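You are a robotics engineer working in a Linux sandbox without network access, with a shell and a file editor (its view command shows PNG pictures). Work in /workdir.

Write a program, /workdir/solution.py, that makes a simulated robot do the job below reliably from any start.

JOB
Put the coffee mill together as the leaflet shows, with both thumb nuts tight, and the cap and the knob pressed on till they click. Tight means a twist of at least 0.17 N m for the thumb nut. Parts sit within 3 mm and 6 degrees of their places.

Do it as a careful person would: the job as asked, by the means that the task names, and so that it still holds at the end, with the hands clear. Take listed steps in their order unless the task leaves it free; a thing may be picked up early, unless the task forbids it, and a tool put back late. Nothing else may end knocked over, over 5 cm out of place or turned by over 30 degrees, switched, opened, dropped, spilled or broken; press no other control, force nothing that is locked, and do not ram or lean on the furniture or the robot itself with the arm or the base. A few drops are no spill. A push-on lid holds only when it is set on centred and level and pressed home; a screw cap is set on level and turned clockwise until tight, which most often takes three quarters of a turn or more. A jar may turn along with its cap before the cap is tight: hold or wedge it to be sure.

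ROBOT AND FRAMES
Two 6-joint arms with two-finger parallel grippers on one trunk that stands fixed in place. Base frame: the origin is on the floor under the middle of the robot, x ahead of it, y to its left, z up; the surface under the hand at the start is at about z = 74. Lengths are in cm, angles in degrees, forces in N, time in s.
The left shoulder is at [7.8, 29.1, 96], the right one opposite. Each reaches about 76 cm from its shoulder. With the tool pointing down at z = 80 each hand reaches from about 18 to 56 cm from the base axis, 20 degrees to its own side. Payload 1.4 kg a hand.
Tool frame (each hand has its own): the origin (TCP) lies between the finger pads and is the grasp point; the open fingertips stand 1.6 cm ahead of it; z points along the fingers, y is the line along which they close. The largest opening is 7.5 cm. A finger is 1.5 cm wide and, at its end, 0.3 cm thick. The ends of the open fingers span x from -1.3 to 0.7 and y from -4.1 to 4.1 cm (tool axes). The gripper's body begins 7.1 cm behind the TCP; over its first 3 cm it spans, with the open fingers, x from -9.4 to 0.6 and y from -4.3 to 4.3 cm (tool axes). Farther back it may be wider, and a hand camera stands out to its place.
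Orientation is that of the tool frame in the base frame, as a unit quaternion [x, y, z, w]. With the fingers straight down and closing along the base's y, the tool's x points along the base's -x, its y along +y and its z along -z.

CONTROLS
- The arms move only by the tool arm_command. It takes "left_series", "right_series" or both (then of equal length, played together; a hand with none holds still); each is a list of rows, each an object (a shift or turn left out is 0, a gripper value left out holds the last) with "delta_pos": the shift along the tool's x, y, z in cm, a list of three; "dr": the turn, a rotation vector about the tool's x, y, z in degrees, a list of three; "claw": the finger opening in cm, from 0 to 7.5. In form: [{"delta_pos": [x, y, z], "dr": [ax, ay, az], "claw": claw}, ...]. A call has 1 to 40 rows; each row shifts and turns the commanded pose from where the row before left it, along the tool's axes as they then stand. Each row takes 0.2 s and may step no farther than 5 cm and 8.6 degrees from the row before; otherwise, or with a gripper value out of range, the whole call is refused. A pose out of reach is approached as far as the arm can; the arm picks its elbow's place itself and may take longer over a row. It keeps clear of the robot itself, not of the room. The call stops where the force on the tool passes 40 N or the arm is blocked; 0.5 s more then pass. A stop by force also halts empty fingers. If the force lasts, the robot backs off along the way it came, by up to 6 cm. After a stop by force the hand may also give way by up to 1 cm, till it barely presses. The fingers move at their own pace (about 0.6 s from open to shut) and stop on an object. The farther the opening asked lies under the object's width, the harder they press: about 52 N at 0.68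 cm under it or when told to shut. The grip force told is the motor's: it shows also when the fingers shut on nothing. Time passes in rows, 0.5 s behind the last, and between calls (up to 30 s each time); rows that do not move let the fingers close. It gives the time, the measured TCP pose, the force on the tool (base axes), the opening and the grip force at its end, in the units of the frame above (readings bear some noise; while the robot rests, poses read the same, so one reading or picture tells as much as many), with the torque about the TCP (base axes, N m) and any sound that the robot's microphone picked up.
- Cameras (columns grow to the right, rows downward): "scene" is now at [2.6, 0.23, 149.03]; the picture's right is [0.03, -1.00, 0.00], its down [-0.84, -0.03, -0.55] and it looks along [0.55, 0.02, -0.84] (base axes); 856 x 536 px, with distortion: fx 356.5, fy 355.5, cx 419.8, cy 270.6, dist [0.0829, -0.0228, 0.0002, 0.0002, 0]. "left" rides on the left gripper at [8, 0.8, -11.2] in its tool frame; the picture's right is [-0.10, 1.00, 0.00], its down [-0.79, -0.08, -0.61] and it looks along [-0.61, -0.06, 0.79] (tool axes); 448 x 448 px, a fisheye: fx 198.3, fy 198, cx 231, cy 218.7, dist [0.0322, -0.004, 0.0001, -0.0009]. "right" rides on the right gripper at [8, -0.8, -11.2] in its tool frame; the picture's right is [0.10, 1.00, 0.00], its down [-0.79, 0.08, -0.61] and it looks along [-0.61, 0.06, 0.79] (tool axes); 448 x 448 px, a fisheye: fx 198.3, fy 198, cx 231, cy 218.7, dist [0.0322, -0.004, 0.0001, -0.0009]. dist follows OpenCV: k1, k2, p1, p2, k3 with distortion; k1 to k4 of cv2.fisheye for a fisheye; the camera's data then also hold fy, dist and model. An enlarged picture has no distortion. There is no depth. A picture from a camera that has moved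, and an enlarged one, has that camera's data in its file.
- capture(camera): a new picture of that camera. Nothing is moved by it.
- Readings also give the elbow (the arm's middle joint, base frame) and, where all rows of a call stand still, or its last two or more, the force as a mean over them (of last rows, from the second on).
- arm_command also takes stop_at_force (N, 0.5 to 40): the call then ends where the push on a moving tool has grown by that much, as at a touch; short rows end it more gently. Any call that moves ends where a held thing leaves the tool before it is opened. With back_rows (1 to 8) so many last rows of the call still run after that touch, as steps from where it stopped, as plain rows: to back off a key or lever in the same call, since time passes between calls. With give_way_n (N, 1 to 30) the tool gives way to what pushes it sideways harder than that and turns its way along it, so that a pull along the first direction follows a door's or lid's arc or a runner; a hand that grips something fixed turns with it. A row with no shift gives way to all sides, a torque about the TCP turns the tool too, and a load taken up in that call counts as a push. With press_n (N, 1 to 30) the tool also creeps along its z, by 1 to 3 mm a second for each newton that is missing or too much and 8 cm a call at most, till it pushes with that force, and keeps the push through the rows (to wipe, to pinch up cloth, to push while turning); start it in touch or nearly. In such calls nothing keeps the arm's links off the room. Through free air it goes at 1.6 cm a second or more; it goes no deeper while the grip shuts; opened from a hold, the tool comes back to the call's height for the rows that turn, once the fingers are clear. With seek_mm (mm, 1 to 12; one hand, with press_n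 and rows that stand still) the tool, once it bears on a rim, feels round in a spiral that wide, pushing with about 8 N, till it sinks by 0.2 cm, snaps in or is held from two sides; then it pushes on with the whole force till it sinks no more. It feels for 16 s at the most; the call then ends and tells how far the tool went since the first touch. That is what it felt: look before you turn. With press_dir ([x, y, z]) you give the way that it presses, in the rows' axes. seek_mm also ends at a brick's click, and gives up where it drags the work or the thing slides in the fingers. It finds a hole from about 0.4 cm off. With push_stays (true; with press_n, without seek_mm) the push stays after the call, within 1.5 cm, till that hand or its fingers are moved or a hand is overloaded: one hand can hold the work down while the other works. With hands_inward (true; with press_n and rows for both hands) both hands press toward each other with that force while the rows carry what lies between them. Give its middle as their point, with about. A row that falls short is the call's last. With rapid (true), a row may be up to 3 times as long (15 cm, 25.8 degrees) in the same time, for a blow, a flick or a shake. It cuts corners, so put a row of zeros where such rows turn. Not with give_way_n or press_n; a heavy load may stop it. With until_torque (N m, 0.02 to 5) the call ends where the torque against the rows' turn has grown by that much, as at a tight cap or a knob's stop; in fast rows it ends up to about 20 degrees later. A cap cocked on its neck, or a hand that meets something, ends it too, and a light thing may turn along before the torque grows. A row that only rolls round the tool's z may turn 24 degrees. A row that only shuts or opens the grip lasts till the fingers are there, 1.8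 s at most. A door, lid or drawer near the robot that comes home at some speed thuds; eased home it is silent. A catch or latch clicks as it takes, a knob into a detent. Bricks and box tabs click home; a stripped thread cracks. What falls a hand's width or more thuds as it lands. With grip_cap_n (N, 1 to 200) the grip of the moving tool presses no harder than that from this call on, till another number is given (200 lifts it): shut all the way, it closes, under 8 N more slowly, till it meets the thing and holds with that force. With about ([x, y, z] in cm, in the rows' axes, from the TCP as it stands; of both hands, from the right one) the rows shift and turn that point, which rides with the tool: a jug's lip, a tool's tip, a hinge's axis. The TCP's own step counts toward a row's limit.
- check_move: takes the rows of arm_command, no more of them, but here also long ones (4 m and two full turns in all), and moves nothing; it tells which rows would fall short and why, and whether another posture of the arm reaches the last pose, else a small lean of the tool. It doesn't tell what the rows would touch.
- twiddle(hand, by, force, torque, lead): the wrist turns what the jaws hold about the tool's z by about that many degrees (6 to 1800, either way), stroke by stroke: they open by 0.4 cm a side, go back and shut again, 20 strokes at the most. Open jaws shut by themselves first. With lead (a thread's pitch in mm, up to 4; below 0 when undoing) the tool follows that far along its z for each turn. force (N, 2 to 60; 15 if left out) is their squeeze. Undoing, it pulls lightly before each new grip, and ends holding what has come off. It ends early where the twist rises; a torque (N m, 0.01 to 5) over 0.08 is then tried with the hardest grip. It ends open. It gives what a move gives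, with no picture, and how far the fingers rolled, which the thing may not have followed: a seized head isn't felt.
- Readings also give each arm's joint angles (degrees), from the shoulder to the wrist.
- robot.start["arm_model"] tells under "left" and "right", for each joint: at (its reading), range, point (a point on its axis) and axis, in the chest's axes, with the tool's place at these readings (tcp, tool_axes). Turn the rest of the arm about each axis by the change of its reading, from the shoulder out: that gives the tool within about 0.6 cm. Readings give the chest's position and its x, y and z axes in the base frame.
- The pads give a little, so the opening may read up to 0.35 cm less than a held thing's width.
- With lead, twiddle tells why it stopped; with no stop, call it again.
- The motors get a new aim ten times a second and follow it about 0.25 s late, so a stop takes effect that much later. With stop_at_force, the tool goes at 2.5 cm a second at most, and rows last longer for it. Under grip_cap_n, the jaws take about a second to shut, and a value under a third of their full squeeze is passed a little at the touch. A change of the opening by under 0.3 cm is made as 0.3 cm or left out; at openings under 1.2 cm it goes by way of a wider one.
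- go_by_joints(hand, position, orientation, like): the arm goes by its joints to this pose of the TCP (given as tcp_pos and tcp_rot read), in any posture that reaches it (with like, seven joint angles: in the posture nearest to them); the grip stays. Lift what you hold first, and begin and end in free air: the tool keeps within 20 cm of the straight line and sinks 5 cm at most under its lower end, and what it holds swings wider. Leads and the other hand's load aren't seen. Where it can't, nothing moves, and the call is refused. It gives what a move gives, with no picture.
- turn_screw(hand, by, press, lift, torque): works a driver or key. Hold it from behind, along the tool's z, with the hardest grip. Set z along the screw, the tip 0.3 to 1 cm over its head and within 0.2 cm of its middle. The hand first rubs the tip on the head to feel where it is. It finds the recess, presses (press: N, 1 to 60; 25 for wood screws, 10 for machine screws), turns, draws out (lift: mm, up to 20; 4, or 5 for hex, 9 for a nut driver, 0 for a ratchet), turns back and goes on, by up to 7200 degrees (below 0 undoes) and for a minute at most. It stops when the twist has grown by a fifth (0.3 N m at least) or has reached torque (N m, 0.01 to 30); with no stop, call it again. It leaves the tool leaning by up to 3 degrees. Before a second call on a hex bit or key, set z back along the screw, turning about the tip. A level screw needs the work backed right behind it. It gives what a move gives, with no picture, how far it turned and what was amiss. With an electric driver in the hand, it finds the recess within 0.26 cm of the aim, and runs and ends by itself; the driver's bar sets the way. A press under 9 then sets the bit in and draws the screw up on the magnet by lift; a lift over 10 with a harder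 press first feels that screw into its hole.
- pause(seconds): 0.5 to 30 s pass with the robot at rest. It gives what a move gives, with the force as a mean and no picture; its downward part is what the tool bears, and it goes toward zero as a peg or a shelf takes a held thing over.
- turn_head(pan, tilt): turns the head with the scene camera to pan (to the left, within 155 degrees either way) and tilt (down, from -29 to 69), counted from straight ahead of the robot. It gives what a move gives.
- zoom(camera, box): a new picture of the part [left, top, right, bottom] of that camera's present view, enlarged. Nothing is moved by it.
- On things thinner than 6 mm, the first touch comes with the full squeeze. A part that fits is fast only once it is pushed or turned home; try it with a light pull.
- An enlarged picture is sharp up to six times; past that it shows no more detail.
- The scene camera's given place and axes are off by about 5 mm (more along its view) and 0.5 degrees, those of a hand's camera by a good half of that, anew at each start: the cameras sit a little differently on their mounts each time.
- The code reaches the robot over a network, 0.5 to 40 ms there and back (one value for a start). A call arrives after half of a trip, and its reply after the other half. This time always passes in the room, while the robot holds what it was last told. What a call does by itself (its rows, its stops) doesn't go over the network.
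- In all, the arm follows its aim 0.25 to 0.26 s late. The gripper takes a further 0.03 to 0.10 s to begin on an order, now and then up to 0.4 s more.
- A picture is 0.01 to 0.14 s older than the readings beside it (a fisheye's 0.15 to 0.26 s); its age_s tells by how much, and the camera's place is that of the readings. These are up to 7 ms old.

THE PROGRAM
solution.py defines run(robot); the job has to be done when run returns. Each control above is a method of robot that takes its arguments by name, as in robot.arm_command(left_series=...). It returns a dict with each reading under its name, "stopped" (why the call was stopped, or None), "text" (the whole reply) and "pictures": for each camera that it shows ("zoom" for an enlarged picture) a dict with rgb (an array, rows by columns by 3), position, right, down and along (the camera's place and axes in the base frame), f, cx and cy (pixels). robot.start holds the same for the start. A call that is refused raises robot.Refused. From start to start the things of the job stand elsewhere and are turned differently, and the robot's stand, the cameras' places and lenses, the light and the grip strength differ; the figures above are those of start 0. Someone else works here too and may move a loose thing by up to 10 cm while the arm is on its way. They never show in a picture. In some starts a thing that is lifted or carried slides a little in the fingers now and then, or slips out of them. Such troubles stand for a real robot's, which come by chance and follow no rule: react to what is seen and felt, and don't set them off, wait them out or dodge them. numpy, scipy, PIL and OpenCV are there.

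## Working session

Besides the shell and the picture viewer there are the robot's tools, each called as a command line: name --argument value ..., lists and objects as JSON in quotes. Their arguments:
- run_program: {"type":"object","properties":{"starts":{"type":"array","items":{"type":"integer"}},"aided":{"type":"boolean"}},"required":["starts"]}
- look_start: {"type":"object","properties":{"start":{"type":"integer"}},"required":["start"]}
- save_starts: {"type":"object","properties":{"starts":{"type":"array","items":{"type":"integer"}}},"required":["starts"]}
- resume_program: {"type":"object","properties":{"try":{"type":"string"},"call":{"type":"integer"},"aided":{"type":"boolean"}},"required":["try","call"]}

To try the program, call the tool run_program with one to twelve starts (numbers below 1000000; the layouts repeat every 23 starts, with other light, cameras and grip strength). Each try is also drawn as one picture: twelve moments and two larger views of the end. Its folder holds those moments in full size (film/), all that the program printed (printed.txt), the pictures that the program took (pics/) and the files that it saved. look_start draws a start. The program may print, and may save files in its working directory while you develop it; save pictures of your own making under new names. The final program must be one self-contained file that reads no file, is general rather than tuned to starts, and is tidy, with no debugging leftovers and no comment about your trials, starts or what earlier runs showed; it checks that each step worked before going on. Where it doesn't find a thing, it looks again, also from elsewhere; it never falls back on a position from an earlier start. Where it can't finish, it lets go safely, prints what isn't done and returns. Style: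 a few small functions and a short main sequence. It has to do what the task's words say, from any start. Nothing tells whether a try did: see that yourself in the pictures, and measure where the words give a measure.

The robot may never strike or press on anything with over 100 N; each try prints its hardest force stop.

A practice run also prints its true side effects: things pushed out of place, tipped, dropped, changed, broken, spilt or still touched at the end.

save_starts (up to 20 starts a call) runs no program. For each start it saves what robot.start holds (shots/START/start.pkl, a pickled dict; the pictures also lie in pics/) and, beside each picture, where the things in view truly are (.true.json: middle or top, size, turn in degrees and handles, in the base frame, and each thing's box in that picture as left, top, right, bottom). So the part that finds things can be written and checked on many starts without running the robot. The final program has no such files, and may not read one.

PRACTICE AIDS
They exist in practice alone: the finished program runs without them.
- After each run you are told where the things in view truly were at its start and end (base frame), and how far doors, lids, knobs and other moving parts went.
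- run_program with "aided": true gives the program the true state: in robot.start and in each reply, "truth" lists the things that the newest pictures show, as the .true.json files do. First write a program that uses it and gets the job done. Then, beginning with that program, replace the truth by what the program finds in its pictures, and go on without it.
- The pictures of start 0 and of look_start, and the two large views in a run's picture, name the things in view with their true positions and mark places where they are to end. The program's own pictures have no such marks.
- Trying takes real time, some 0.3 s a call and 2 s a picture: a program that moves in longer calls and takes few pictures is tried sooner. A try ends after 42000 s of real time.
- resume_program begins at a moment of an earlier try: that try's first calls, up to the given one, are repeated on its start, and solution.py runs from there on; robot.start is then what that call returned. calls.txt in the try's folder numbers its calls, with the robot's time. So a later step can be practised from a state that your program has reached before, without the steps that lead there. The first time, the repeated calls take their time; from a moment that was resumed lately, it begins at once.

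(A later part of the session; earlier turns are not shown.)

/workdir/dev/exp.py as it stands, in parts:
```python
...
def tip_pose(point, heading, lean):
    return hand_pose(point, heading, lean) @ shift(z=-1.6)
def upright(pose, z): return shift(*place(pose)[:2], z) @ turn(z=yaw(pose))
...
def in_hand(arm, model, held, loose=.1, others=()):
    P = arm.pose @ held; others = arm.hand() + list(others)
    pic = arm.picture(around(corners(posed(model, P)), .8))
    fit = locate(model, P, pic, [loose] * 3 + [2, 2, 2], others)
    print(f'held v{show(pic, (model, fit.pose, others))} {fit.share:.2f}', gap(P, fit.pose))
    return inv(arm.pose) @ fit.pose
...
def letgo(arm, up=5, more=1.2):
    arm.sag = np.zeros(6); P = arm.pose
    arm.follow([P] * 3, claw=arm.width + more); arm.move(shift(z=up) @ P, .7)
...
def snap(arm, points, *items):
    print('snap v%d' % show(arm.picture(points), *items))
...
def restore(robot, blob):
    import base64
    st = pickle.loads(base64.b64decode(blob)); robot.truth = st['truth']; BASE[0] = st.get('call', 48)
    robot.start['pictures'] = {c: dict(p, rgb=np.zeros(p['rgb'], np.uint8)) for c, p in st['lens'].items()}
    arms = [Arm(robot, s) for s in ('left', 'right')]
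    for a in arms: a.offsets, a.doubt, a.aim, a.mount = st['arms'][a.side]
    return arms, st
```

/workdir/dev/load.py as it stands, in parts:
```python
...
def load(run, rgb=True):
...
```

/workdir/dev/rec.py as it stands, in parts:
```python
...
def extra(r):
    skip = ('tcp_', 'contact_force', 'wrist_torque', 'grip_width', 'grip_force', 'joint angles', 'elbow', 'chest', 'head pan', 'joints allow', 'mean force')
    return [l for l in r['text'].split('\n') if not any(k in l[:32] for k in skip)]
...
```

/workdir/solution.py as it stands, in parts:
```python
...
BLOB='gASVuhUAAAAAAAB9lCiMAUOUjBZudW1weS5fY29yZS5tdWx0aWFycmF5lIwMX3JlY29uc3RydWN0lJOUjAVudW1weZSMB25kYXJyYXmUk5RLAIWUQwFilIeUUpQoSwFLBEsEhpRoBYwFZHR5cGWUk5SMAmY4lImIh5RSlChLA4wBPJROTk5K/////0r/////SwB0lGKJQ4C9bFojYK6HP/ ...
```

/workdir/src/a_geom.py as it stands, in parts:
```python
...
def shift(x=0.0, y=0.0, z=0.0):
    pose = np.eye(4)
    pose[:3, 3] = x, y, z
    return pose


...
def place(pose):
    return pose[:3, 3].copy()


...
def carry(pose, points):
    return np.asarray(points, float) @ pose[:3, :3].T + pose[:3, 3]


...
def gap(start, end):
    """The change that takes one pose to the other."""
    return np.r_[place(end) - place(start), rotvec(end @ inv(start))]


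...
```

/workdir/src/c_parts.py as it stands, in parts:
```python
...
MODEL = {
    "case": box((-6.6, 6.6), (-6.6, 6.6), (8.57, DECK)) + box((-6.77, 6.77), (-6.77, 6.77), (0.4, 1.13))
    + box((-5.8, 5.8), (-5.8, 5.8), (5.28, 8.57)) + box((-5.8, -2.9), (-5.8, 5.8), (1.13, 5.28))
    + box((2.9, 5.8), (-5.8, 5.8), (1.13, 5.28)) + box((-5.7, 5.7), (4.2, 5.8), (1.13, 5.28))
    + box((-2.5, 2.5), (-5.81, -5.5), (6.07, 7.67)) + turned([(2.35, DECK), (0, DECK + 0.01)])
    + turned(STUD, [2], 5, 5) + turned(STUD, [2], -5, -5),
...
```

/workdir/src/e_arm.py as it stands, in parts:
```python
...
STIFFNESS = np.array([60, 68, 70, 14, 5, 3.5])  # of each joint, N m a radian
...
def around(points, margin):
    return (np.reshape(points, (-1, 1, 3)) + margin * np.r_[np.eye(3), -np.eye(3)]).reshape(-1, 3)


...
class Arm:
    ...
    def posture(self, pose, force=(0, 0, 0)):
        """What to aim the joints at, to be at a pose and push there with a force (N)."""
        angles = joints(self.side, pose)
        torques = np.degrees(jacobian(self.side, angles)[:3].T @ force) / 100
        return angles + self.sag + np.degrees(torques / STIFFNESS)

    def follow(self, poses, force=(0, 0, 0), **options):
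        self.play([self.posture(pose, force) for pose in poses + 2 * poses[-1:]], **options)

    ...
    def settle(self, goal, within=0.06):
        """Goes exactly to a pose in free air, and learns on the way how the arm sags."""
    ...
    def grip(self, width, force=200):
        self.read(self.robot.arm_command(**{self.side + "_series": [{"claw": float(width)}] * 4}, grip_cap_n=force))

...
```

```bash
cd /workdir && cat dev/exp.py dev/rec.py dev/mk.sh dev/load.py dev/mont.py; echo ------; cat tmp/main.py; ls tmp
```

```text
# ---- experiment helpers
def true_pose(n, t):
    T = shift(*t['centre'][:2], t['foot_top_z'][0]) @ turn(z=t['yaw'])
    return T @ shift(-4.2) if n == 'crank' else T @ turn(z=45) if n == 'hopper' else T
NP = [0]; BASE = [0]
def show(pic, *items):
    im = (255 * (pic.rgb / 255.)**0.7).astype(np.uint8).copy()
    for k, (model, pose, others) in enumerate(items):
        for u in pic.trace(model, pose, others, 5)[0]: cv2.circle(im, tuple(np.round(u * 16).astype(int)), 9, [(0, 255, 0), (255, 0, 255), (0, 255, 255)][k % 3], -1, cv2.LINE_AA, 4)
    if pic.size[0] == 448: im = im[::-1, ::-1]
    cv2.imwrite(f'v{NP[0]:03d}.jpg', im[:, :, ::-1], [cv2.IMWRITE_JPEG_QUALITY, 93]); NP[0] += 1
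    return NP[0] - 1
def tip_pose(point, heading, lean):
    return hand_pose(point, heading, lean) @ shift(z=-1.6)
def upright(pose, z): return shift(*place(pose)[:2], z) @ turn(z=yaw(pose))
def swing(arm, goal, **kw):
    a, b = arm.angles + arm.sag, arm.posture(goal)
    n = int(np.abs(b - a).max() / 5) + 3
    arm.play([a + (b - a) * (1 - np.cos(np.pi * k / n)) / 2 for k in range(1, n + 1)] + [b] * 2, **kw)
def park(arm): swing(arm, tool_pose(arm.side, [80 if arm.side == 'left' else -80, -35, 125, 55, 0, 0]))
def see(arm, model, guess, loose, name='', others=(), turnable=3, lean=0.):
    others = arm.hand() + list(others)
    sl = arm.slopes(place(guess)); own = np.sqrt(np.diag(sl @ arm.doubt @ sl.T))
    spread = np.hypot(own * [0.5, 0.5, 1, 1, 1, 0.5], [loose, loose, .1, .2 + lean, .2 + lean, turnable])
    pic = arm.picture(around(corners(posed(model, guess)), 0.5 + 2 * spread[0]))
    fit = locate(model, guess, pic, spread, others)
    free = refine(model, fit.pose, [pic], np.array([2, 2, 2, 5, 5, 5.]), others, reach=4)
    size = np.ptp(corners(model), axis=0).max(); s = .1 + 3 / size + lean
    if free.share > .5:
        seen = inv(pic.pose) @ free.pose
        arm.learn(free.pose, guess, [1.5 + loose, 1.5 + loose, .07 + .3 / size, s, s, 3 + turnable * 3])
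        pic.pose = arm.pose @ arm.mount
        fit = refine(model, pic.pose @ seen, [pic], np.array([2, 2, .08, .15 + lean, .15 + lean, 5]), others, upright(pic.pose @ seen, guess[2, 3]), reach=3)
    print(f'see {name} v{show(pic, (model, fit.pose, others))} {fit.share:.2f} free', gap(guess, free.pose), 'fit', gap(guess, fit.pose), 'offs', arm.offsets)
    return upright(fit.pose, fit.pose[2, 3]) if not lean else fit.pose
def tell(robot, *names):
    r = robot.capture(camera='scene')
    for n in names:
        t = robot.truth[n]; print('TRUE', n, t['centre'], t['foot_top_z'], t['yaw'], {k: v for k, v in t.items() if 'tilt' in k or 'lean' in k})
GRASP = dict(shaft=(9.4, .9), ring=(1.7, 4.03), hopper=(3.2, 1.9), nut=(.45, 2.42), lid=(.95, 2.4), spacer=(.25, 1.8), crank=(.25, 1.78), cap=(.25, 1.57), knob=(1.7, 2.9))
def pick(arm, name, heading=None, lean=20, gapw=1.6, force=200):
    kind = name.strip('2'); model = MODEL[kind]; P = true_pose(kind, arm.robot.truth[name]); z0 = P[2, 3]
    z, w = GRASP[kind]; z += .6 * np.sin(np.radians(lean)) * (z < 1.5 or kind == 'hopper')
    oth = posed(MODEL['holder'], shift(z=-1) @ P) if kind == 'shaft' else ()
    G = lambda P: tip_pose(carry(P, [0, 0, z]), outward(arm.side, place(P)) if heading is None else yaw(P) + heading, lean)
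    top = corners(model)[:, 2].max() - z
    high = joints(arm.side, shift(z=top + 3) @ G(P)); high[1] -= 18; high[3] += 10
    swing(arm, tool_pose(arm.side, high), claw=w + gapw)
    swing(arm, shift(z=top + 3) @ G(P))
    P = see(arm, model, P, .8, name, oth, lean=2. * (kind == 'shaft'))
    arm.settle(shift(z=top + .7) @ G(P), .2); P[2, 3] = z0
    P = see(arm, model, P, .15, name, oth, lean=2. * (kind == 'shaft'))
    arm.ease(G(P)); print('at', gap(G(P), arm.pose)); held = inv(arm.pose) @ P
    arm.grip(0, force); print('width', arm.width, arm.reply[arm.side + '_grip_force'])
    arm.move(shift(z=3) @ arm.pose, .5)
    held = in_hand(arm, model, held, .15)
    swing(arm, tool_pose(arm.side, high))
    return held
def in_hand(arm, model, held, loose=.1, others=()):
    P = arm.pose @ held; others = arm.hand() + list(others)
    pic = arm.picture(around(corners(posed(model, P)), .8))
    fit = locate(model, P, pic, [loose] * 3 + [2, 2, 2], others)
    print(f'held v{show(pic, (model, fit.pose, others))} {fit.share:.2f}', gap(P, fit.pose))
    return inv(arm.pose) @ fit.pose
def feel(arm, centre, twist=0):
    z0 = arm.pose[2, 3]
    for radius in (.3, .45, .6, .75):
        A = np.radians(np.arange(14) * 55.)
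        arm.follow([nudged(centre, [radius * np.cos(a), radius * np.sin(a), 0, 0, 0, twist * radius * np.sin(a / 2)]) for a in A] + [centre], force=(0, 0, -3))
        print('    feel', radius, gap(centre, arm.pose), extra(arm.reply)[1:])
        if arm.pose[2, 3] < z0 - .25: return True
    return False
def lower(arm, goal, twist=0):
    while (left := arm.pose[2, 3] - goal[2, 3]) > .1:
        step = min(left + .1, .6)
        arm.ease(shift(z=left - step) @ goal); now = arm.pose[2, 3] - goal[2, 3]
        print('  low', gap(goal, arm.pose), extra(arm.reply)[1:])
        if now > .15 and left - now < step / 2 and not feel(arm, shift(z=now) @ goal, twist): break
    return arm.pose[2, 3] - goal[2, 3]
def at(arm, P, held, h=None):
    if h is None: h = outward(arm.side, place(P))
    return P @ turn(z=h - bearing(-(P @ inv(held))[:, 0])) @ inv(held)
def letgo(arm, up=5, more=1.2):
    arm.sag = np.zeros(6); P = arm.pose
    arm.follow([P] * 3, claw=arm.width + more); arm.move(shift(z=up) @ P, .7)
def see_mill(arm, parts, C, others=()):
    others = arm.hand() + list(others); model = MODEL['case'] + [s for n, P in parts.items() for s in posed(MODEL[n.strip('2')], P)]
    pic = arm.picture(around(carry(C, [[5, 5, DECK], [-5, -5, DECK], [5, -5, DECK], [-5, 5, DECK]]), 2))
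    fit = locate(model, C, pic, [.3, .3, .2, .7, .7, 1], others)
    free = refine(model, fit.pose, [pic], np.array([2, 2, 2, 5, 5, 5.]), others, reach=3)
    seen = inv(pic.pose) @ free.pose; v = show(pic, (model, free.pose, others))
    arm.learn(free.pose, upright(C, 74), [1.5, 1.5, .07, .2, .2, 9]); N = arm.pose @ arm.mount @ seen
    print(f'mill v{v} {free.share:.2f} f {pic.f:.0f}', gap(C, free.pose), gap(C, N))
    return N
def snap(arm, points, *items):
    print('snap v%d' % show(arm.picture(points), *items))
def keep(name, arms, **kw):
    st = dict(kw, call=BASE[0] + arms[0].robot.ncalls(), truth=arms[0].robot.truth, arms={a.side: (a.offsets, a.doubt, a.aim, a.mount) for a in arms}, lens={c: {k: (v if k != 'rgb' else v.shape) for k, v in p.items()} for c, p in arms[0].robot.start['pictures'].items()})
    pickle.dump(st, open(name + '.pkl', 'wb')); print('KEPT', name, 'call', st['call'])
def restore(robot, blob):
    import base64
    st = pickle.loads(base64.b64decode(blob)); robot.truth = st['truth']; BASE[0] = st.get('call', 48)
    robot.start['pictures'] = {c: dict(p, rgb=np.zeros(p['rgb'], np.uint8)) for c, p in st['lens'].items()}
    arms = [Arm(robot, s) for s in ('left', 'right')]
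    for a in arms: a.offsets, a.doubt, a.aim, a.mount = st['arms'][a.side]
    return arms, st
# ---- dev only: record all calls
import pickle, time, traceback
np.set_printoptions(suppress=True, precision=2, linewidth=220)
class Rec:
    def __init__(s, robot):
        s.robot, s.start, s.Refused, s.log, s.npic, s.truth = robot, robot.start, robot.Refused, [], 0, {}
        s.keep('start', {}, robot.start)
    def keep(s, name, kw, r):
        e = {k: v for k, v in r.items() if k != 'pictures'}
        e['pictures'] = {c: {k: v for k, v in p.items() if k != 'rgb'} for c, p in r['pictures'].items()}
        if name != 'start':
            for p in e['pictures'].values():
                p['index'] = s.npic; s.npic += 1
        seen = set()
        for t in r.get('truth', []):
            n = t['name'].split()[-1].replace('burr', 'ring')
            if n in seen: n += '2'
            seen.add(n); s.truth[n] = t
        s.log.append((name, kw, e))
    def __getattr__(s, name):
        def call(**kw):
            r = getattr(s.robot, name)(**kw); s.keep(name, kw, r); return r
        return call
    def note(s, what, **kw):
        s.log.append(('note', dict(what=what, **kw), {'pictures': {}}))
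    def ncalls(s):
        return sum(1 for e in s.log if e[0] not in ('note', 'start'))
    def save(s):
        pickle.dump(s.log, open('log.pkl', 'wb'))
def extra(r):
    skip = ('tcp_', 'contact_force', 'wrist_torque', 'grip_width', 'grip_force', 'joint angles', 'elbow', 'chest', 'head pan', 'joints allow', 'mean force')
    return [l for l in r['text'].split('\n') if not any(k in l[:32] for k in skip)]
def run(robot):
    global REC
    REC = Rec(robot); t0 = time.time()
    try:
        main(REC)
    except Exception:
        traceback.print_exc(); print(traceback.format_exc())
    finally:
        REC.save(); print('real', round(time.time() - t0), 'cpu', round(time.process_time()), 'pics', REC.npic)
#!/bin/bash
# usage: mk.sh main.py [state.pkl]
cd /workdir; cat src/[a-e]_*.py dev/rec.py dev/exp.py $1 > solution.py
[ -n "$2" ] && echo "BLOB='$(base64 -w0 $2)'" >> solution.py
python -c "compile(open('solution.py').read(),'s','exec')"
import pickle, glob, numpy as np, sys
from PIL import Image
sys.path.insert(0, '/workdir/dev')
from mont import montage
np.set_printoptions(suppress=True, precision=2, linewidth=200)
def load(run, rgb=True):
    d = glob.glob(f'/workdir/runs/{run}')[0]
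    log = pickle.load(open(d + '/log.pkl', 'rb'))
    fs = sorted(glob.glob(d + '/pics/*.png'), key=lambda f: int(f.split('/')[-1].split('_')[0]))
    n = sum(len(e[2]['pictures']) for e in log if e[0] != 'start')
    fs = fs[len(fs) - n:]
    pics = []
    for i, (name, kw, r) in enumerate(log):
        if name == 'start': continue
        for c, p in r['pictures'].items():
            p['file'] = fs[p['index']]; p['camera'] = kw.get('camera', c); p['kind'] = name; p['at'] = i; p['truth'] = truth(r)
            if rgb: p['rgb'] = np.array(Image.open(p['file']).convert('RGB'))
            pics.append(p)
    return log, pics
def truth(r):
    T = {}
    for t in r.get('truth', []):
        n = t['name'].split()[-1].replace('burr', 'ring')
        if n in T: n += '2'
        T[n] = t
    return T
import sys, numpy as np
from PIL import Image, ImageDraw
def montage(items, cols, out, size=None, labels=None):
    ims=[Image.open(i).convert('RGB') if isinstance(i,str) else (Image.fromarray(i) if isinstance(i,np.ndarray) else i) for i in items]
    if size is None: size=ims[0].size
    rows=(len(ims)+cols-1)//cols
    M=Image.new('RGB',(cols*size[0],rows*size[1]))
    for k,im in enumerate(ims):
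        s=min(size[0]/im.size[0],size[1]/im.size[1])
        im=im.resize((int(im.size[0]*s),int(im.size[1]*s)),Image.LANCZOS)
        if labels:
            d=ImageDraw.Draw(im); d.rectangle([0,0,7*len(str(labels[k]))+4,12],fill=(0,0,0)); d.text((2,0),str(labels[k]),fill=(255,255,0))
        M.paste(im,((k%cols)*size[0],(k//cols)*size[1]))
    M.save(out)
if __name__=='__main__':
    out,cols,w,h=sys.argv[1],int(sys.argv[2]),int(sys.argv[3]),int(sys.argv[4])
    fs=sys.argv[5:]
    montage(fs,cols,out,(w,h),[ '/'.join(f.split('/')[-3::2])[:-4] for f in fs])
------
def nuts(robot):
    r = robot.capture(camera='scene')
    print('TRUE', [(t['centre'], t['yaw'], t['tilt']) for t in r['truth'] if ('nut' in t['name'] and t['centre'][2] > 80) or 'case' in t['name']])
def main(robot):
    (L, R), st = restore(robot, BLOB); C = st['C']; parts = dict(shaft=shift(z=5.4), hopper=shift(z=9.7) @ turn(z=45))
    name = min(('nut', 'nut2'), key=lambda n: robot.truth[n]['centre'][0])
    held = pick(L, name, lean=0)
    N = lambda z: C @ shift(-5, -5, z)
    swing(L, hand_pose([36, 12, 91], 40, 0)); swing(L, at(L, N(13), held, 72)); L.settle(at(L, N(12.5), held, 72), .2)
    held = in_hand(L, MODEL['nut'], held); C = see_mill(L, parts, C, posed(MODEL['nut'], L.pose @ held))
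    L.settle(at(L, N(11.8), held, 72)); nuts(robot)
    print('left', lower(L, at(L, N(10.7), held, 72))); letgo(L, 2, .8); nuts(robot); z = 10.7
    G = lambda z, h: tip_pose(carry(N(z), [0, 0, .45]), h, 22)
    L.move(G(z + 2, 72), 1); L.follow([G(z + 2, a) for a in np.linspace(72, -45, 16)])
    C = see_mill(L, parts, C)
    L.settle(G(z + 1.5, -45), .15); L.ease(G(z, -45)); keep('nut', (L, R), C=C, parts=parts, z=z); h = -45
    for k in range(14):
        L.follow([G(z, a) for a in np.linspace(h, 40, 22)]); L.grip(0, 8); h = -130
        L.follow([G(z, a) for a in np.linspace(40, h, 22)], force=(0, 0, -1)); print(k, L.width, L.reply['left_grip_force'], gap(G(0, h), L.pose), L.reply['left_wrist_torque'], extra(L.reply)[1:])
        L.follow([G(z, h)] * 2, claw=3.2)
        if k % 2:
            z = (inv(C) @ L.pose @ in_hand(L, MODEL['nut'], inv(L.pose) @ N(z), .15))[2, 3]; print('z', z); nuts(robot)
    keep('nut2', (L, R), C=C, parts=parts, z=z)
a.png
a.py
b.png
m.png
main.py
```

```bash
cd /workdir && cat dev/pm.py | tail -30; cat dev/t7.py dev/t8.py; ls runs/015_start0 runs/005_start1 runs/005_start1/pics; cat runs/015_start0/printed.txt | tail -70
```

```text
    return (box(pm(b),pm(b),(0,h))+box(pm(q),pm(q),(h-.3,h+0.002))+box((b-.2,L-R+.3),pm(w),(z0,z1))+turned([(0,d0),(R,d0),(R,d1),(rp,d1),(rp,top-.1),(rp-.08,top),(0,top)],(4,),x=L))
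def drawer(w=2.6,h=3.9,t=0.4,yb=6.1,yf=-3.9,pw=3.2,pt=0.6,ph=4.4,p0=0.0,kr=0.8,k0=-6.1,k1=-5.2,kz=2.2):
    return (box(pm(w),(yf-.2,yb),(0,h))+box(pm(w-t),(yf+t,yb-t),(h-.3,h+.002))+box(pm(pw),(yf-pt,yf),(p0,ph))+posed(tube(0,kr,-k1,-k0),shift(z=kz)@turn(x=90)))
def true_pose(n,t):
    T=shift(*t['centre'][:2],t['foot_top_z'][0])@turn(z=t['yaw'])
    return T@shift(-4.2) if n=='crank' else T
def draw(pic,model,pose,others=(),k=1,crop=True,step=3,flip=True):
    im=cv2.resize(pic.rgb,None,fx=k,fy=k,interpolation=cv2.INTER_CUBIC)
    im=(255*(im/255.)**0.7).astype(np.uint8)
    px=pic.trace(model,pose,others,step)[0]
    for u in px: cv2.circle(im,tuple(np.round(((u+.5)*k-.5)*16).astype(int)),10,(0,255,0),-1,cv2.LINE_AA,4)
    if crop and len(px):
        lo=np.maximum(px.min(0)-15,0).astype(int)*k; hi=(px.max(0)+15).astype(int)*k; im=im[lo[1]:hi[1],lo[0]:hi[0]]
    return im[::-1,::-1].copy() if flip and pic.size[0]==448 else im
def views(part):
    out=[]
    for s in (0,23,46):
        log,pics=load(f'006_start{s}',False)
        for p in pics:
            kw=log[p['at']-1][1]
            if kw.get('part')==part and 'truth' in kw: out.append((p,kw['truth'],s))
    for s in range(1,13):
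        log,pics=load(f'005_start{s}',False)
        T=dict(truth(log[0][2])); 
        for e in log[1:]: T.update(truth(e[2]))
        for t in [t for n,t in truth(log[pics[0]['at']][2]).items() if n.strip('2')==part]:
            best=min(pics[7:],key=lambda p: norm(np.array([p['cx'],p['cy']])+p['f']*(lambda l:l[:2]/l[2])(carry(inv(camera_pose(p)),t['centre']))-[428,268]))
            out.append((best,t,s))
    for p,t,s in out: p['rgb']=np.array(Image.open(p['file']).convert('RGB'))
    return out
from pm import *
import time
mill=MODEL['case']+posed(MODEL['shaft'],shift(z=5.4))+posed(MODEL['hopper'],shift(z=9.7)@turn(z=45))
pts=surface(mill); print(len(pts)); pts=pts[pts[:,2]>11.6]; hand=fingers(3.2)+GRIPPER
tip=lambda p,h,l: hand_pose(p,h,l)@shift(z=-1.6)
H=np.arange(0,181,15)
print('heading from shaft dir',H)
t=time.time()
for l in (0,10,15,20,25,30): print(l,np.array([min(clearance(hand,tip([-5,-5,z],45+h,l),pts) for z in (10.6,11.3)) for h in H]))
print(time.time()-t)
for r in (36,40,44,48,52):
  for l in (0,10,15,20,25,30):
    ok=[h for h in range(0,181,5) if min(leeway('right',tip([6+r,-30,74+z],h,l)) for z in (10.6,13.5))>5]
    print((r,l,(ok[0],ok[-1]) if ok else None),end=' ')
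  print()
for z in (77,85,90,93,96,99):
  print(z,[(l,(lambda a:(a[0],a[-1]) if a else None)([r for r in range(15,75) if leeway('right',tip([6+r,-30,z],0,l))>5])) for l in (0,10,15,20,30,40,50)])
from pm import *
ims=[]
for s in range(1,13):
    log,pics=load(f'005_start{s}')
    k=4; X,Y=np.meshgrid(np.arange(95,10,-1/k),np.arange(60,-80,-1/k),indexing='ij'); P=np.stack([X,Y,74+0*X],-1)
    M=np.zeros(X.shape+(3,),np.uint8)
    for p in pics[1:7]:
        pic=Picture(p); u=pic.pixels(P).astype(np.float32); ok=((u>0)&(u<pic.size-1)).all(-1)
        M[ok]=cv2.remap(cv2.GaussianBlur(p['rgb'],(0,0),1.2),u,None,cv2.INTER_LINEAR)[ok]
    px=lambda x,y:(int((60-y)*k),int((95-x)*k))
    for sy in (30,-30): cv2.circle(M,px(6,sy),50*k,(0,255,0),1)
    cv2.circle(M,px(40,0),int(9.6*k),(255,0,0),1)
    ims.append(M)
montage(ims,3,'../tmp/m.png',labels=list(range(1,13)))
runs/005_start1:
calls.txt
film
film.png
log.pkl
pics
printed.txt
solution.py

runs/005_start1/pics:
000_left.json
000_left.png
000_right.json
000_right.png
000_scene.json
000_scene.png
006_scene.json
006_scene.png
007_zoom.json
007_zoom.png
008_zoom.json
008_zoom.png
009_zoom.json
009_zoom.png
010_zoom.json
010_zoom.png
011_zoom.json
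011_zoom.png
012_zoom.json
012_zoom.png
013_zoom.json
013_zoom.png
014_zoom.json
014_zoom.png
015_zoom.json
015_zoom.png
016_zoom.json
016_zoom.png
017_zoom.json
017_zoom.png
018_zoom.json
018_zoom.png
019_zoom.json
019_zoom.png
020_zoom.json
020_zoom.png
021_zoom.json
021_zoom.png
022_zoom.json
022_zoom.png
023_zoom.json
023_zoom.png
024_zoom.json
024_zoom.png

runs/015_start0:
calls.txt
film
film.png
log.pkl
nut.pkl
nut2.pkl
pics
printed.txt
solution.py
v000.jpg
v001.jpg
v002.jpg
v003.jpg
v004.jpg
v005.jpg
v006.jpg
v007.jpg
v008.jpg
v009.jpg
v010.jpg
v011.jpg
v012.jpg
see nut2 v0 0.55 free [-0.67  0.59 -0.31  1.01  1.27 -0.03] fit [-0.67  0.57 -0.12  0.03  0.01 -0.06] offs [-0.62 -0.73  1.91 -1.23 -1.95  2.93]
see nut2 v1 0.50 free [-0.01  0.04 -0.2   1.05  1.51 -0.06] fit [ 0.01  0.02 -0.11  0.04  0.03 -0.09] offs [-0.62 -0.88  2.01 -1.29 -1.93  2.94]
at [ 0.05 -0.03 -0.   -0.05 -0.12 -0.1 ]
width 2.13 52.2
held v2 0.47 [ 0.1  -0.05 -0.1  -0.33  0.88  0.01]
held v3 0.48 [-0.01  0.   -0.03 -0.8   0.43 -0.  ]
mill v4 0.80 f 363 [-0.47  0.13 -0.26  0.79  0.61 -0.43] [-0.29 -0.15  0.03  0.27  0.41 -0.57]
TRUE [([43.2, -1.9, 79.7], -89.0, 0), ([38.1, 3.0, 86.5], -83.0, 2)]
  low [ 0.15 -0.08  0.74 -0.24 -0.47 -0.01] []
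    feel 0.3 [ 0.2  -0.02 -0.04  0.21 -0.12 -0.01] []
    feel 0.45 [ 0.17 -0.06 -0.04  0.21 -0.12 -0.01] []
    feel 0.6 [ 0.2  -0.02 -0.03  0.44 -0.23 -0.1 ] []
    feel 0.75 [ 0.2   0.01 -0.03  0.51 -0.32 -0.27] []
left 0.7012242009570997
TRUE [([43.2, -1.9, 79.7], -89.0, 0), ([38.2, 2.7, 85.8], -84.0, 28)]
mill v5 0.77 f 312 [-0.07  0.09  0.01 -0.02  0.35  0.04] [ 0.06  0.02  0.04 -0.12  0.15  0.21]
KEPT nut call 176
0 2.21 8.3 [ 0.1   0.02 10.71 -0.25 -0.49  0.38] [0.05, 0.02, 0.02] []
1 2.3 5.4 [ 0.09 -0.06 10.77 -0.29 -0.63  0.51] [-0.08, -0.07, 0.01] []
held v6 0.70 [ 0.26  0.08 -0.04 -0.08 -1.05 -0.  ]
z 10.661105748291128
TRUE [([43.2, -1.9, 79.7], -89.0, 0), ([38.0, 3.0, 85.3], -52.0, 0)]
2 2.32 10.7 [ 0.07 -0.02 10.71 -0.4  -0.44  0.39] [-0.06, -0.09, -0.04] []
3 2.21 9.1 [ 0.09 -0.04 10.37 -0.29 -0.55 -0.03] [0.04, 0.14, 0.07] []
held v7 0.74 [ 0.2   0.09 -0.1  -0.15 -1.01 -0.  ]
z 10.560176231124313
TRUE [([43.2, -1.9, 79.7], -89.0, 0), ([38.0, 3.0, 85.2], -16.0, 0)]
4 2.27 9.7 [ 0.04 -0.09 10.63 -0.74 -0.09  0.16] [0.01, -0.03, 0.06] []
5 2.32 10.7 [-0.04 -0.1  10.61 -0.81 -0.    0.05] [-0.07, -0.06, 0.07] []
held v8 0.73 [ 0.25  0.12 -0.05  0.03 -1.13 -0.  ]
z 10.507808428610401
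TRUE [([43.2, -1.9, 79.7], -89.0, 0), ([38.0, 3.0, 85.1], 1.0, 0)]
6 2.35 5.7 [-0.01 -0.05 10.46 -0.84 -0.14  0.18] [-0.03, -0.07, 0.03] []
7 2.18 9.1 [-0.02 -0.13 10.65 -1.15 -0.02  0.26] [-0.01, -0.1, 0.04] []
held v9 0.71 [ 0.27  0.19 -0.1   0.17 -0.96 -0.  ]
z 10.40533725712085
TRUE [([43.2, -1.9, 79.7], -89.0, 0), ([38.0, 3.0, 85.0], 29.0, 0)]
8 2.24 10.0 [-0.04 -0.18 10.49 -1.53  0.42  0.02] [-0.03, -0.01, 0.06] []
9 2.32 10.5 [-0.13 -0.19 10.38 -1.42  0.45 -0.05] [-0.02, -0.01, 0.02] []
held v10 0.73 [ 0.25  0.11 -0.09 -0.05 -1.17 -0.  ]
z 10.314546600186006
TRUE [([43.1, -1.9, 79.7], -89.0, 0), ([38.0, 3.0, 84.9], 44.0, 0)]
10 2.21 4.2 [ 0.04  0.01 10.47 -1.29  0.29  0.22] [-0.04, 0.0, 0.02] []
11 2.24 8.1 [-0.15 -0.17 10.44 -1.84  0.77 -0.1 ] [-0.07, 0.01, 0.02] []
held v11 0.75 [ 0.24  0.18 -0.13 -0.05 -1.06 -0.  ]
z 10.184140473889395
TRUE [([43.1, -1.9, 79.7], -89.0, 0), ([38.0, 3.0, 84.8], 78.0, 0)]
12 2.27 5.3 [ 0.03  0.02 10.41 -1.6   0.38  0.14] [0.03, 0.04, -0.01] []
13 0.0 39.5 [  1.33  -1.13  11.02  -6.86   1.44 113.85] [-0.05, -0.06, -0.02] []
held v12 0.70 [ 0.15  0.09 -0.05 -0.11 -0.83 -0.  ]
z 10.131629463594216
TRUE [([43.1, -1.9, 79.7], -89.0, 0), ([38.0, 3.0, 84.8], -72.0, 0)]
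KEPT nut2 call 247
real 452 cpu 5 pics 22
```

```bash
cd /workdir/dev && OMP_NUM_THREADS=1 python t8.py && sed -n 236,250p ../runs/015_start0/calls.txt | cut -c1-250; python - <<'E'
import pickle
log=pickle.load(open('/workdir/runs/015_start0/log.pkl','rb'))
for n,kw,r in log[-7:-1]:
    print(n,{k:(v if 'series' not in k else len(v)) for k,v in kw.items()}); print([l for l in r['text'].split('\n') if not l.startswith('right') and 'chest' not in l][:14])
E
```

```text
236 603.4 s capture
237 608.7 s arm_command
238 610.6 s arm_command
239 616.0 s arm_command
240 617.3 s arm_command
241 622.6 s arm_command
242 624.8 s arm_command
243 627.4 s arm_command
244 628.1 s go_by_joints
245 632.0 s arm_command
246 632.0 s zoom
247 632.3 s capture
arm_command {'left_series': 24}
['t: 622.6', 'left_tcp_pos: [37.99, 3.23, 86.44]', 'left_tcp_rot: [-0.367, 0.914, 0.054, 0.163]', 'left_contact_force: [-0.7, 1.3, 0.1]', 'left_mean force: [-2.9, 3.59, -0.77]', 'left_wrist_torque: [-0.04, 0.01, -0.01]', 'left_grip_width: 3.25', 'left_grip_force: 0.0', 'left_joint angles: [41.9, 33.6, 0.0, 86.3, 57.2, 109.5, 85.2]', 'left_elbow: [18.42, 18.9, 118.0]', "left joints allow a turn about the tool's z of: [210.0, -30.0]", 'head pan, tilt: [1.8, 56.8]']
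arm_command {'left_series': 4, 'grip_cap_n': 8}
['t: 624.8', 'left_tcp_pos: [38.12, 3.12, 86.49]', 'left_tcp_rot: [-0.368, 0.914, 0.053, 0.164]', 'left_contact_force: [-0.9, 1.4, -0.8]', 'left_mean force: [-1.61, 2.07, -0.07]', 'left_wrist_torque: [-0.06, -0.04, 0.0]', 'left_grip_width: 2.21', 'left_grip_force: 6.9', 'left_joint angles: [41.9, 33.8, 0.0, 85.9, 57.3, 109.6, 85.4]', 'left_elbow: [18.39, 18.91, 117.9]', "left joints allow a turn about the tool's z of: [210.0, -30.0]", 'head pan, tilt: [1.8, 56.8]']
arm_command {'left_series': 24}
['t: 627.4', 'left_tcp_pos: [39.22, 2.61, 86.81]', 'left_tcp_rot: [0.106, 0.971, -0.062, 0.205]', 'left_contact_force: [-0.3, -0.5, 1.4]', 'left_wrist_torque: [-0.03, -0.07, 0.01]', 'left_grip_width: 0.0', 'left_grip_force: 40.3', 'left_joint angles: [39.6, 25.8, 0.0, 99.6, 30.7, 96.7, 25.6]', 'left_elbow: [16.4, 21.4, 119.81]', "left joints allow a turn about the tool's z of: [150.0, -90.0]", 'head pan, tilt: [1.8, 56.8]', 'stopped in row 9 (left hand): the held thing left the tool; the commanded pose is now the measured one']
go_by_joints {'hand': 'left', 'position': [39.21999999999999, 2.61000000000001, 86.81], 'orientation': [0.10600286211591624, 0.9710262180618363, -0.062001674067799925, 0.20500553522417742]}
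['t: 628.1', 'left_tcp_pos: [39.68, 2.22, 86.99]', 'left_tcp_rot: [0.105, 0.968, -0.07, 0.215]', 'left_contact_force: [-0.2, 0.3, -0.8]', 'left_wrist_torque: [-0.05, -0.06, -0.02]', 'left_grip_width: 0.0', 'left_grip_force: 39.5', 'left_joint angles: [39.6, 25.7, 0.0, 99.6, 29.4, 96.8, 25.7]', 'left_elbow: [16.4, 21.4, 119.81]', 'head pan, tilt: [1.8, 56.8]']
arm_command {'left_series': 17}
['t: 632.0', 'left_tcp_pos: [38.4, 3.42, 86.28]', 'left_tcp_rot: [0.873, 0.443, -0.188, 0.086]', 'left_contact_force: [-2.0, 0.5, 0.0]', 'left_mean force: [-2.93, 1.68, -0.28]', 'left_wrist_torque: [-0.04, -0.02, -0.02]', 'left_grip_width: 3.19', 'left_grip_force: 0.1', 'left_joint angles: [35.7, 37.0, 0.0, 81.4, 62.9, 66.2, -90.8]', 'left_elbow: [20.5, 19.6, 117.1]', "left joints allow a turn about the tool's z of: [20.0, -220.0]", 'head pan, tilt: [1.8, 56.8]']
zoom {'camera': 'left', 'box': [217.28618321576528, 166.3798637846256, 233.38711718303057, 239.83153233838928]}
['5.99 times; it has an f, cx and cy of its own']
```

View /workdir/tmp/m.png

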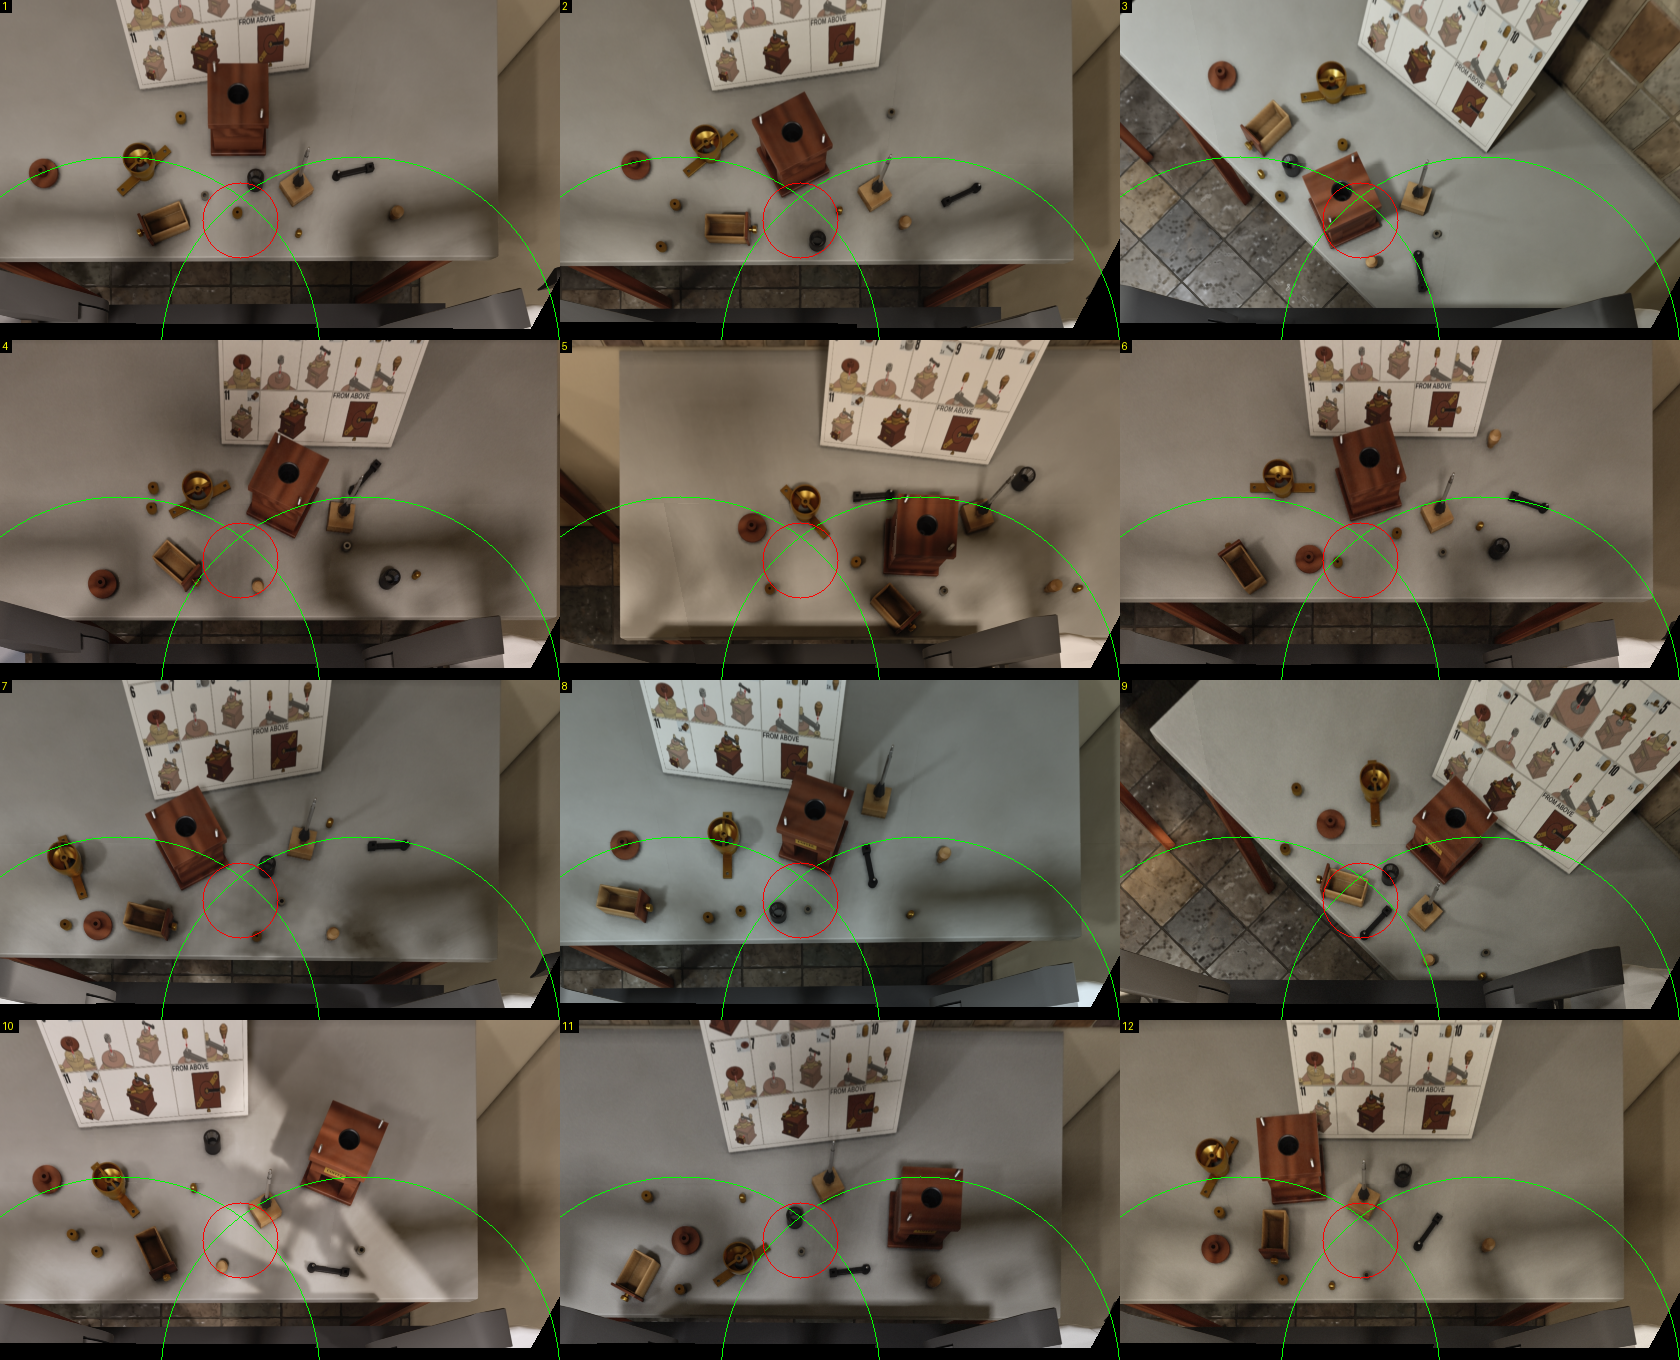

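```bash
cd /workdir && python - <<'E'
import pickle,numpy as np
st=pickle.load(open('runs/015_start0/nut2.pkl','rb'))
for n,t in st['truth'].items():
    c=np.array(t['centre']); print(n,t['centre'],t['yaw'],t.get('size'),round(np.hypot(c[0]-6,c[1]-30)),round(np.hypot(c[0]-6,c[1]+30)))
print(st['C'].round(2),st['z'],[a[0].round(2) for a in st['arms'].values()])
E
cat dev/o2.txt
```

```text
case [43.1, -1.9, 79.7] -89.0 [13.6, 13.6, 11.5] 49 47
shaft [43.1, -1.9, 86.1] -92.0 [2.6, 2.6, 13.4] 49 47
ring [43.2, -1.9, 83.3] 10.0 [4.1, 4.1, 2.8] 49 47
hopper [43.1, -1.9, 86.0] -89.0 [13.1, 13.1, 4.6] 49 47
lid [42.6, 33.9, 74.8] -73.0 [7.2, 6.8, 1.7] 37 74
spacer [38.2, -31.6, 74.5] -56.0 [1.8, 1.8, 1.0] 70 32
crank [47.5, -32.6, 75.0] -61.0 [10.2, 2.2, 2.1] 75 42
drawer [37.8, 13.1, 76.2] 178.0 [6.4, 12.2, 4.4] 36 54
nut [38.0, 3.0, 84.8] -72.0 [2.4, 2.4, 1.4] 42 46
nut2 [38.1, 3.0, 86.5] -83.0 [2.4, 2.4, 1.4] 42 46
cap [51.3, -23.8, 74.9] -151.0 [1.6, 1.6, 1.8] 70 46
knob [50.6, -17.6, 75.7] -29.0 [2.9, 2.9, 3.4] 65 46
holder [58.2, -10.5, 75.0] -109.0 [6.0, 6.0, 2.0] 66 56
leaflet [83.6, 1.1, 87.3] -71.0 [42.0, 19.3, 26.5] 83 84
[[ 1.000e-02  1.000e+00  0.000e+00  4.294e+01]
 [-1.000e+00  1.000e-02 -0.000e+00 -1.690e+00]
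 [-0.000e+00 -0.000e+00  1.000e+00  7.401e+01]
 [ 0.000e+00  0.000e+00  0.000e+00  1.000e+00]] 10.131629463594216 [array([-0.55, -0.95,  1.64, -1.45, -1.65,  2.97]), array([-0.04, -0.22,  1.3 ,  1.78,  1.57, -0.34])]
case w=6.631 top=9.341 th=1.138 b=5.820 bw=6.794 bt=0.736 ow=2.914 ot=4.897 r1=2.360 r2=2.184 cz=0.156 s=5.022 sr=0.285 st=11.143 sc=0.061 sz=0.133 lw=2.519 l0=5.695 l1=7.297 share [0.72 0.79 0.83 0.94]
crank b=0.887 h=1.136 q=0.344 w=0.576 z0=0.038 z1=0.713 L=8.211 R=1.087 d0=-0.024 d1=0.881 rp=0.291 top=2.083 share [0.73 0.82 0.87 0.92]
shaft rc=0.893 zc=2.503 z0=2.694 R=1.373 z1=2.701 r2=0.546 z2=5.130 r=0.444 z3=11.214 q=0.288 z4=12.466 rp=0.245 share [0.67 0.77 0.79 0.83]
```

```bash
cd /workdir && cat > tmp/main.py <<'E'
def nuts(robot):
    r = robot.capture(camera='scene')
    return [(t['centre'], t['yaw'], t['tilt']) for t in r['truth'] if ('nut' in t['name'] and t['centre'][2] > 80) or 'case' in t['name']]
def main(robot):
    (L, R), st = restore(robot, BLOB); C = st['C']; parts = st['parts']
    N = lambda z: C @ shift(-5, -5, z)
    P = N(10.06); G = lambda h: tip_pose(carry(P, [0, 0, .3]), h, 20) @ shift(x=.15)
    L.follow([G(a) for a in np.linspace(-130, -30, 15)])
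    for _ in range(2):
        Q = L.pose @ in_hand(L, MODEL['nut'], inv(L.pose) @ P, .15); P = upright(Q, Q[2, 3]); L.settle(G(-30))
    L.grip(0, 200); print(L.width, gap(G(-30), L.pose), L.reply['left_wrist_torque'], nuts(robot))
    for h in range(-33, -70, -3):
        L.follow([G(h)] * 2)
        lag = L.angles - L.posture(G(h))
        print(h, L.width, gap(G(h), L.pose), L.reply['left_wrist_torque'], 'K', (np.radians(lag) * STIFFNESS)[3:], nuts(robot), extra(L.reply)[1:])
        if L.reply['stopped'] or abs(L.reply['left_wrist_torque'][2]) > .6: break
    snap(L, around(place(P), 3))
    L.follow([L.pose] * 2); letgo(L, 5, 1)
E
dev/mk.sh tmp/main.py runs/015_start0/nut2.pkl
```

```text
(no output)
```

resume_program --try "015_start0" --call 247 --aided true

```text
start 0: the program ran to its end; ended at 677 s after 41 calls; force stops 0; side effects: none; picture: runs/016_start0/film.png
truly, at the start (base frame, cm): coffee mill case middle [55.6, 2.8, 79.7], turned -83.0 degrees; burr shaft middle [58.6, -10.3, 81.7], turned -109.0 degrees; ring burr middle [43.5, -20.0, 75.4], turned -13.0 degrees; bean hopper middle [51.5, 20.0, 76.3], turned 2.0 degrees; hopper lid middle [42.6, 33.9, 74.8], turned -73.0 degrees; steel spacer middle [38.2, -31.6, 74.5], turned -56.0 degrees; mill crank middle [47.5, -32.6, 75.0], turned -61.0 degrees; grounds drawer middle [37.8, 13.1, 76.2], turned 178.0 degrees; thumb nut middle [62.9, 32.6, 74.7], turned 46.0 degrees; thumb nut middle [38.9, 24.4, 74.7], turned -173.0 degrees; shaft cap middle [51.3, -23.8, 74.9], turned -151.0 degrees; crank knob middle [50.6, -17.6, 75.7], turned -29.0 degrees; shaft holder middle [58.6, -10.3, 75.0], turned -109.0 degrees
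truly, at the end (base frame, cm): coffee mill case middle [43.1, -1.9, 79.7], turned -89.0 degrees; burr shaft middle [43.1, -1.9, 86.1], turned -92.0 degrees; ring burr middle [43.1, -1.9, 83.3], turned 10.0 degrees; bean hopper middle [43.1, -1.9, 86.0], turned -89.0 degrees; hopper lid middle [42.6, 33.9, 74.8], turned -73.0 degrees; steel spacer middle [38.2, -31.6, 74.5], turned -56.0 degrees; mill crank middle [47.5, -32.6, 75.0], turned -61.0 degrees; grounds drawer middle [37.8, 13.1, 76.2], turned 178.0 degrees; thumb nut middle [38.0, 3.0, 84.8], turned -87.0 degrees; shaft cap middle [51.3, -23.8, 74.9], turned -151.0 degrees; crank knob middle [50.6, -17.6, 75.7], turned -29.0 degrees; shaft holder middle [58.2, -10.5, 75.0], turned -109.0 degrees
held v0 0.65 [-0.11  0.13  0.14 -0.09 -0.02  0.  ]
held v1 0.60 [ 0.04  0.04 -0.01 -0.08  0.21  0.  ]
2.3 [-0.04 -0.01 -0.01  0.    0.2   0.38] [0.04, -0.01, 0.0] [([43.1, -1.9, 79.7], -89.0, 0), ([38.0, 3.0, 84.8], -72.0, 0)]
-33 2.3 [-0.02 -0.    0.   -0.06  0.13  1.12] [0.04, 0.04, 0.14] K [ 0.09 -0.03 -0.07] [([43.1, -1.9, 79.7], -89.0, 0), ([38.0, 3.0, 84.8], -74.0, 0)] []
-36 2.3 [ 0.01  0.01 -0.04 -0.04 -0.01  1.22] [-0.01, -0.07, 0.14] K [ 0.03 -0.04 -0.07] [([43.1, -1.9, 79.7], -89.0, 0), ([38.0, 3.0, 84.8], -77.0, 0)] []
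-39 2.3 [ 0.01  0.03 -0.03  0.11 -0.08  1.34] [0.05, -0.02, 0.14] K [ 0.05 -0.06 -0.08] [([43.1, -1.9, 79.7], -89.0, 0), ([38.0, 3.0, 84.8], -79.0, 0)] []
-42 2.3 [ 0.04  0.07 -0.02  0.08 -0.09  1.87] [0.05, -0.04, 0.19] K [ 0.03 -0.07 -0.11] [([43.1, -1.9, 79.7], -89.0, 0), ([38.0, 3.0, 84.8], -82.0, 0)] []
-45 2.3 [ 0.05  0.07 -0.03 -0.02  0.01  1.64] [0.01, -0.05, 0.2] K [ 0.03 -0.05 -0.09] [([43.1, -1.9, 79.7], -89.0, 0), ([38.0, 3.0, 84.8], -83.0, 0)] []
-48 2.27 [ 0.03  0.06 -0.02  0.15  0.08  1.14] [-0.11, 0.01, 0.15] K [ 0.09 -0.04 -0.06] [([43.1, -1.9, 79.7], -89.0, 0), ([38.0, 3.0, 84.8], -83.0, 0)] []
-51 2.24 [-0.02  0.14 -0.03  0.28  0.03  0.61] [-0.01, -0.05, 0.02] K [ 0.08 -0.04 -0.03] [([43.1, -1.9, 79.7], -89.0, 0), ([38.0, 3.0, 84.8], -83.0, 0)] []
-54 2.18 [-0.01  0.22 -0.03  0.56 -0.26 -0.03] [-0.1, -0.09, -0.12] K [ 0.07 -0.06  0.01] [([43.1, -1.9, 79.7], -89.0, 0), ([38.0, 3.0, 84.8], -83.0, 0)] []
-57 2.16 [-0.03  0.26 -0.04  0.67 -0.04  0.22] [-0.11, 0.04, 0.02] K [ 0.14 -0.06 -0.  ] [([43.1, -1.9, 79.7], -89.0, 0), ([38.0, 3.0, 84.8], -83.0, 0)] []
-60 2.13 [-0.04  0.22 -0.04  0.59 -0.18  1.15] [0.14, -0.14, 0.17] K [ 0.04 -0.09 -0.06] [([43.1, -1.9, 79.7], -89.0, 0), ([38.0, 3.0, 84.8], -83.0, 0)] []
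-63 2.13 [-0.01  0.23 -0.06  0.48 -0.22  1.74] [0.03, -0.06, 0.16] K [-0.02 -0.1  -0.09] [([43.1, -1.9, 79.7], -89.0, 0), ([38.0, 3.0, 84.8], -83.0, 0)] []
-66 2.13 [-0.07  0.15 -0.07  0.44 -0.21  2.01] [0.0, -0.04, 0.15] K [-0.06 -0.1  -0.12] [([43.1, -1.9, 79.7], -89.0, 0), ([38.0, 3.0, 84.8], -85.0, 0)] []
-69 2.13 [-0.02  0.24 -0.03  0.41 -0.19  2.28] [0.06, 0.02, 0.28] K [-0.07 -0.1  -0.13] [([43.1, -1.9, 79.7], -89.0, 0), ([38.0, 3.0, 84.8], -87.0, 0)] []
snap v2
real 79 cpu 2 pics 17
```

```bash
cd /workdir && sed -i 's/for h in range(-33, -70, -3):/L.follow([G(h) for h in range(-33, -63, -3)])\n    for h in range(-63, -125, -3):/' tmp/main.py && sed -i 's/> .6: break/> .9: break/' tmp/main.py && dev/mk.sh tmp/main.py runs/015_start0/nut2.pkl
```

```text
(no output)
```

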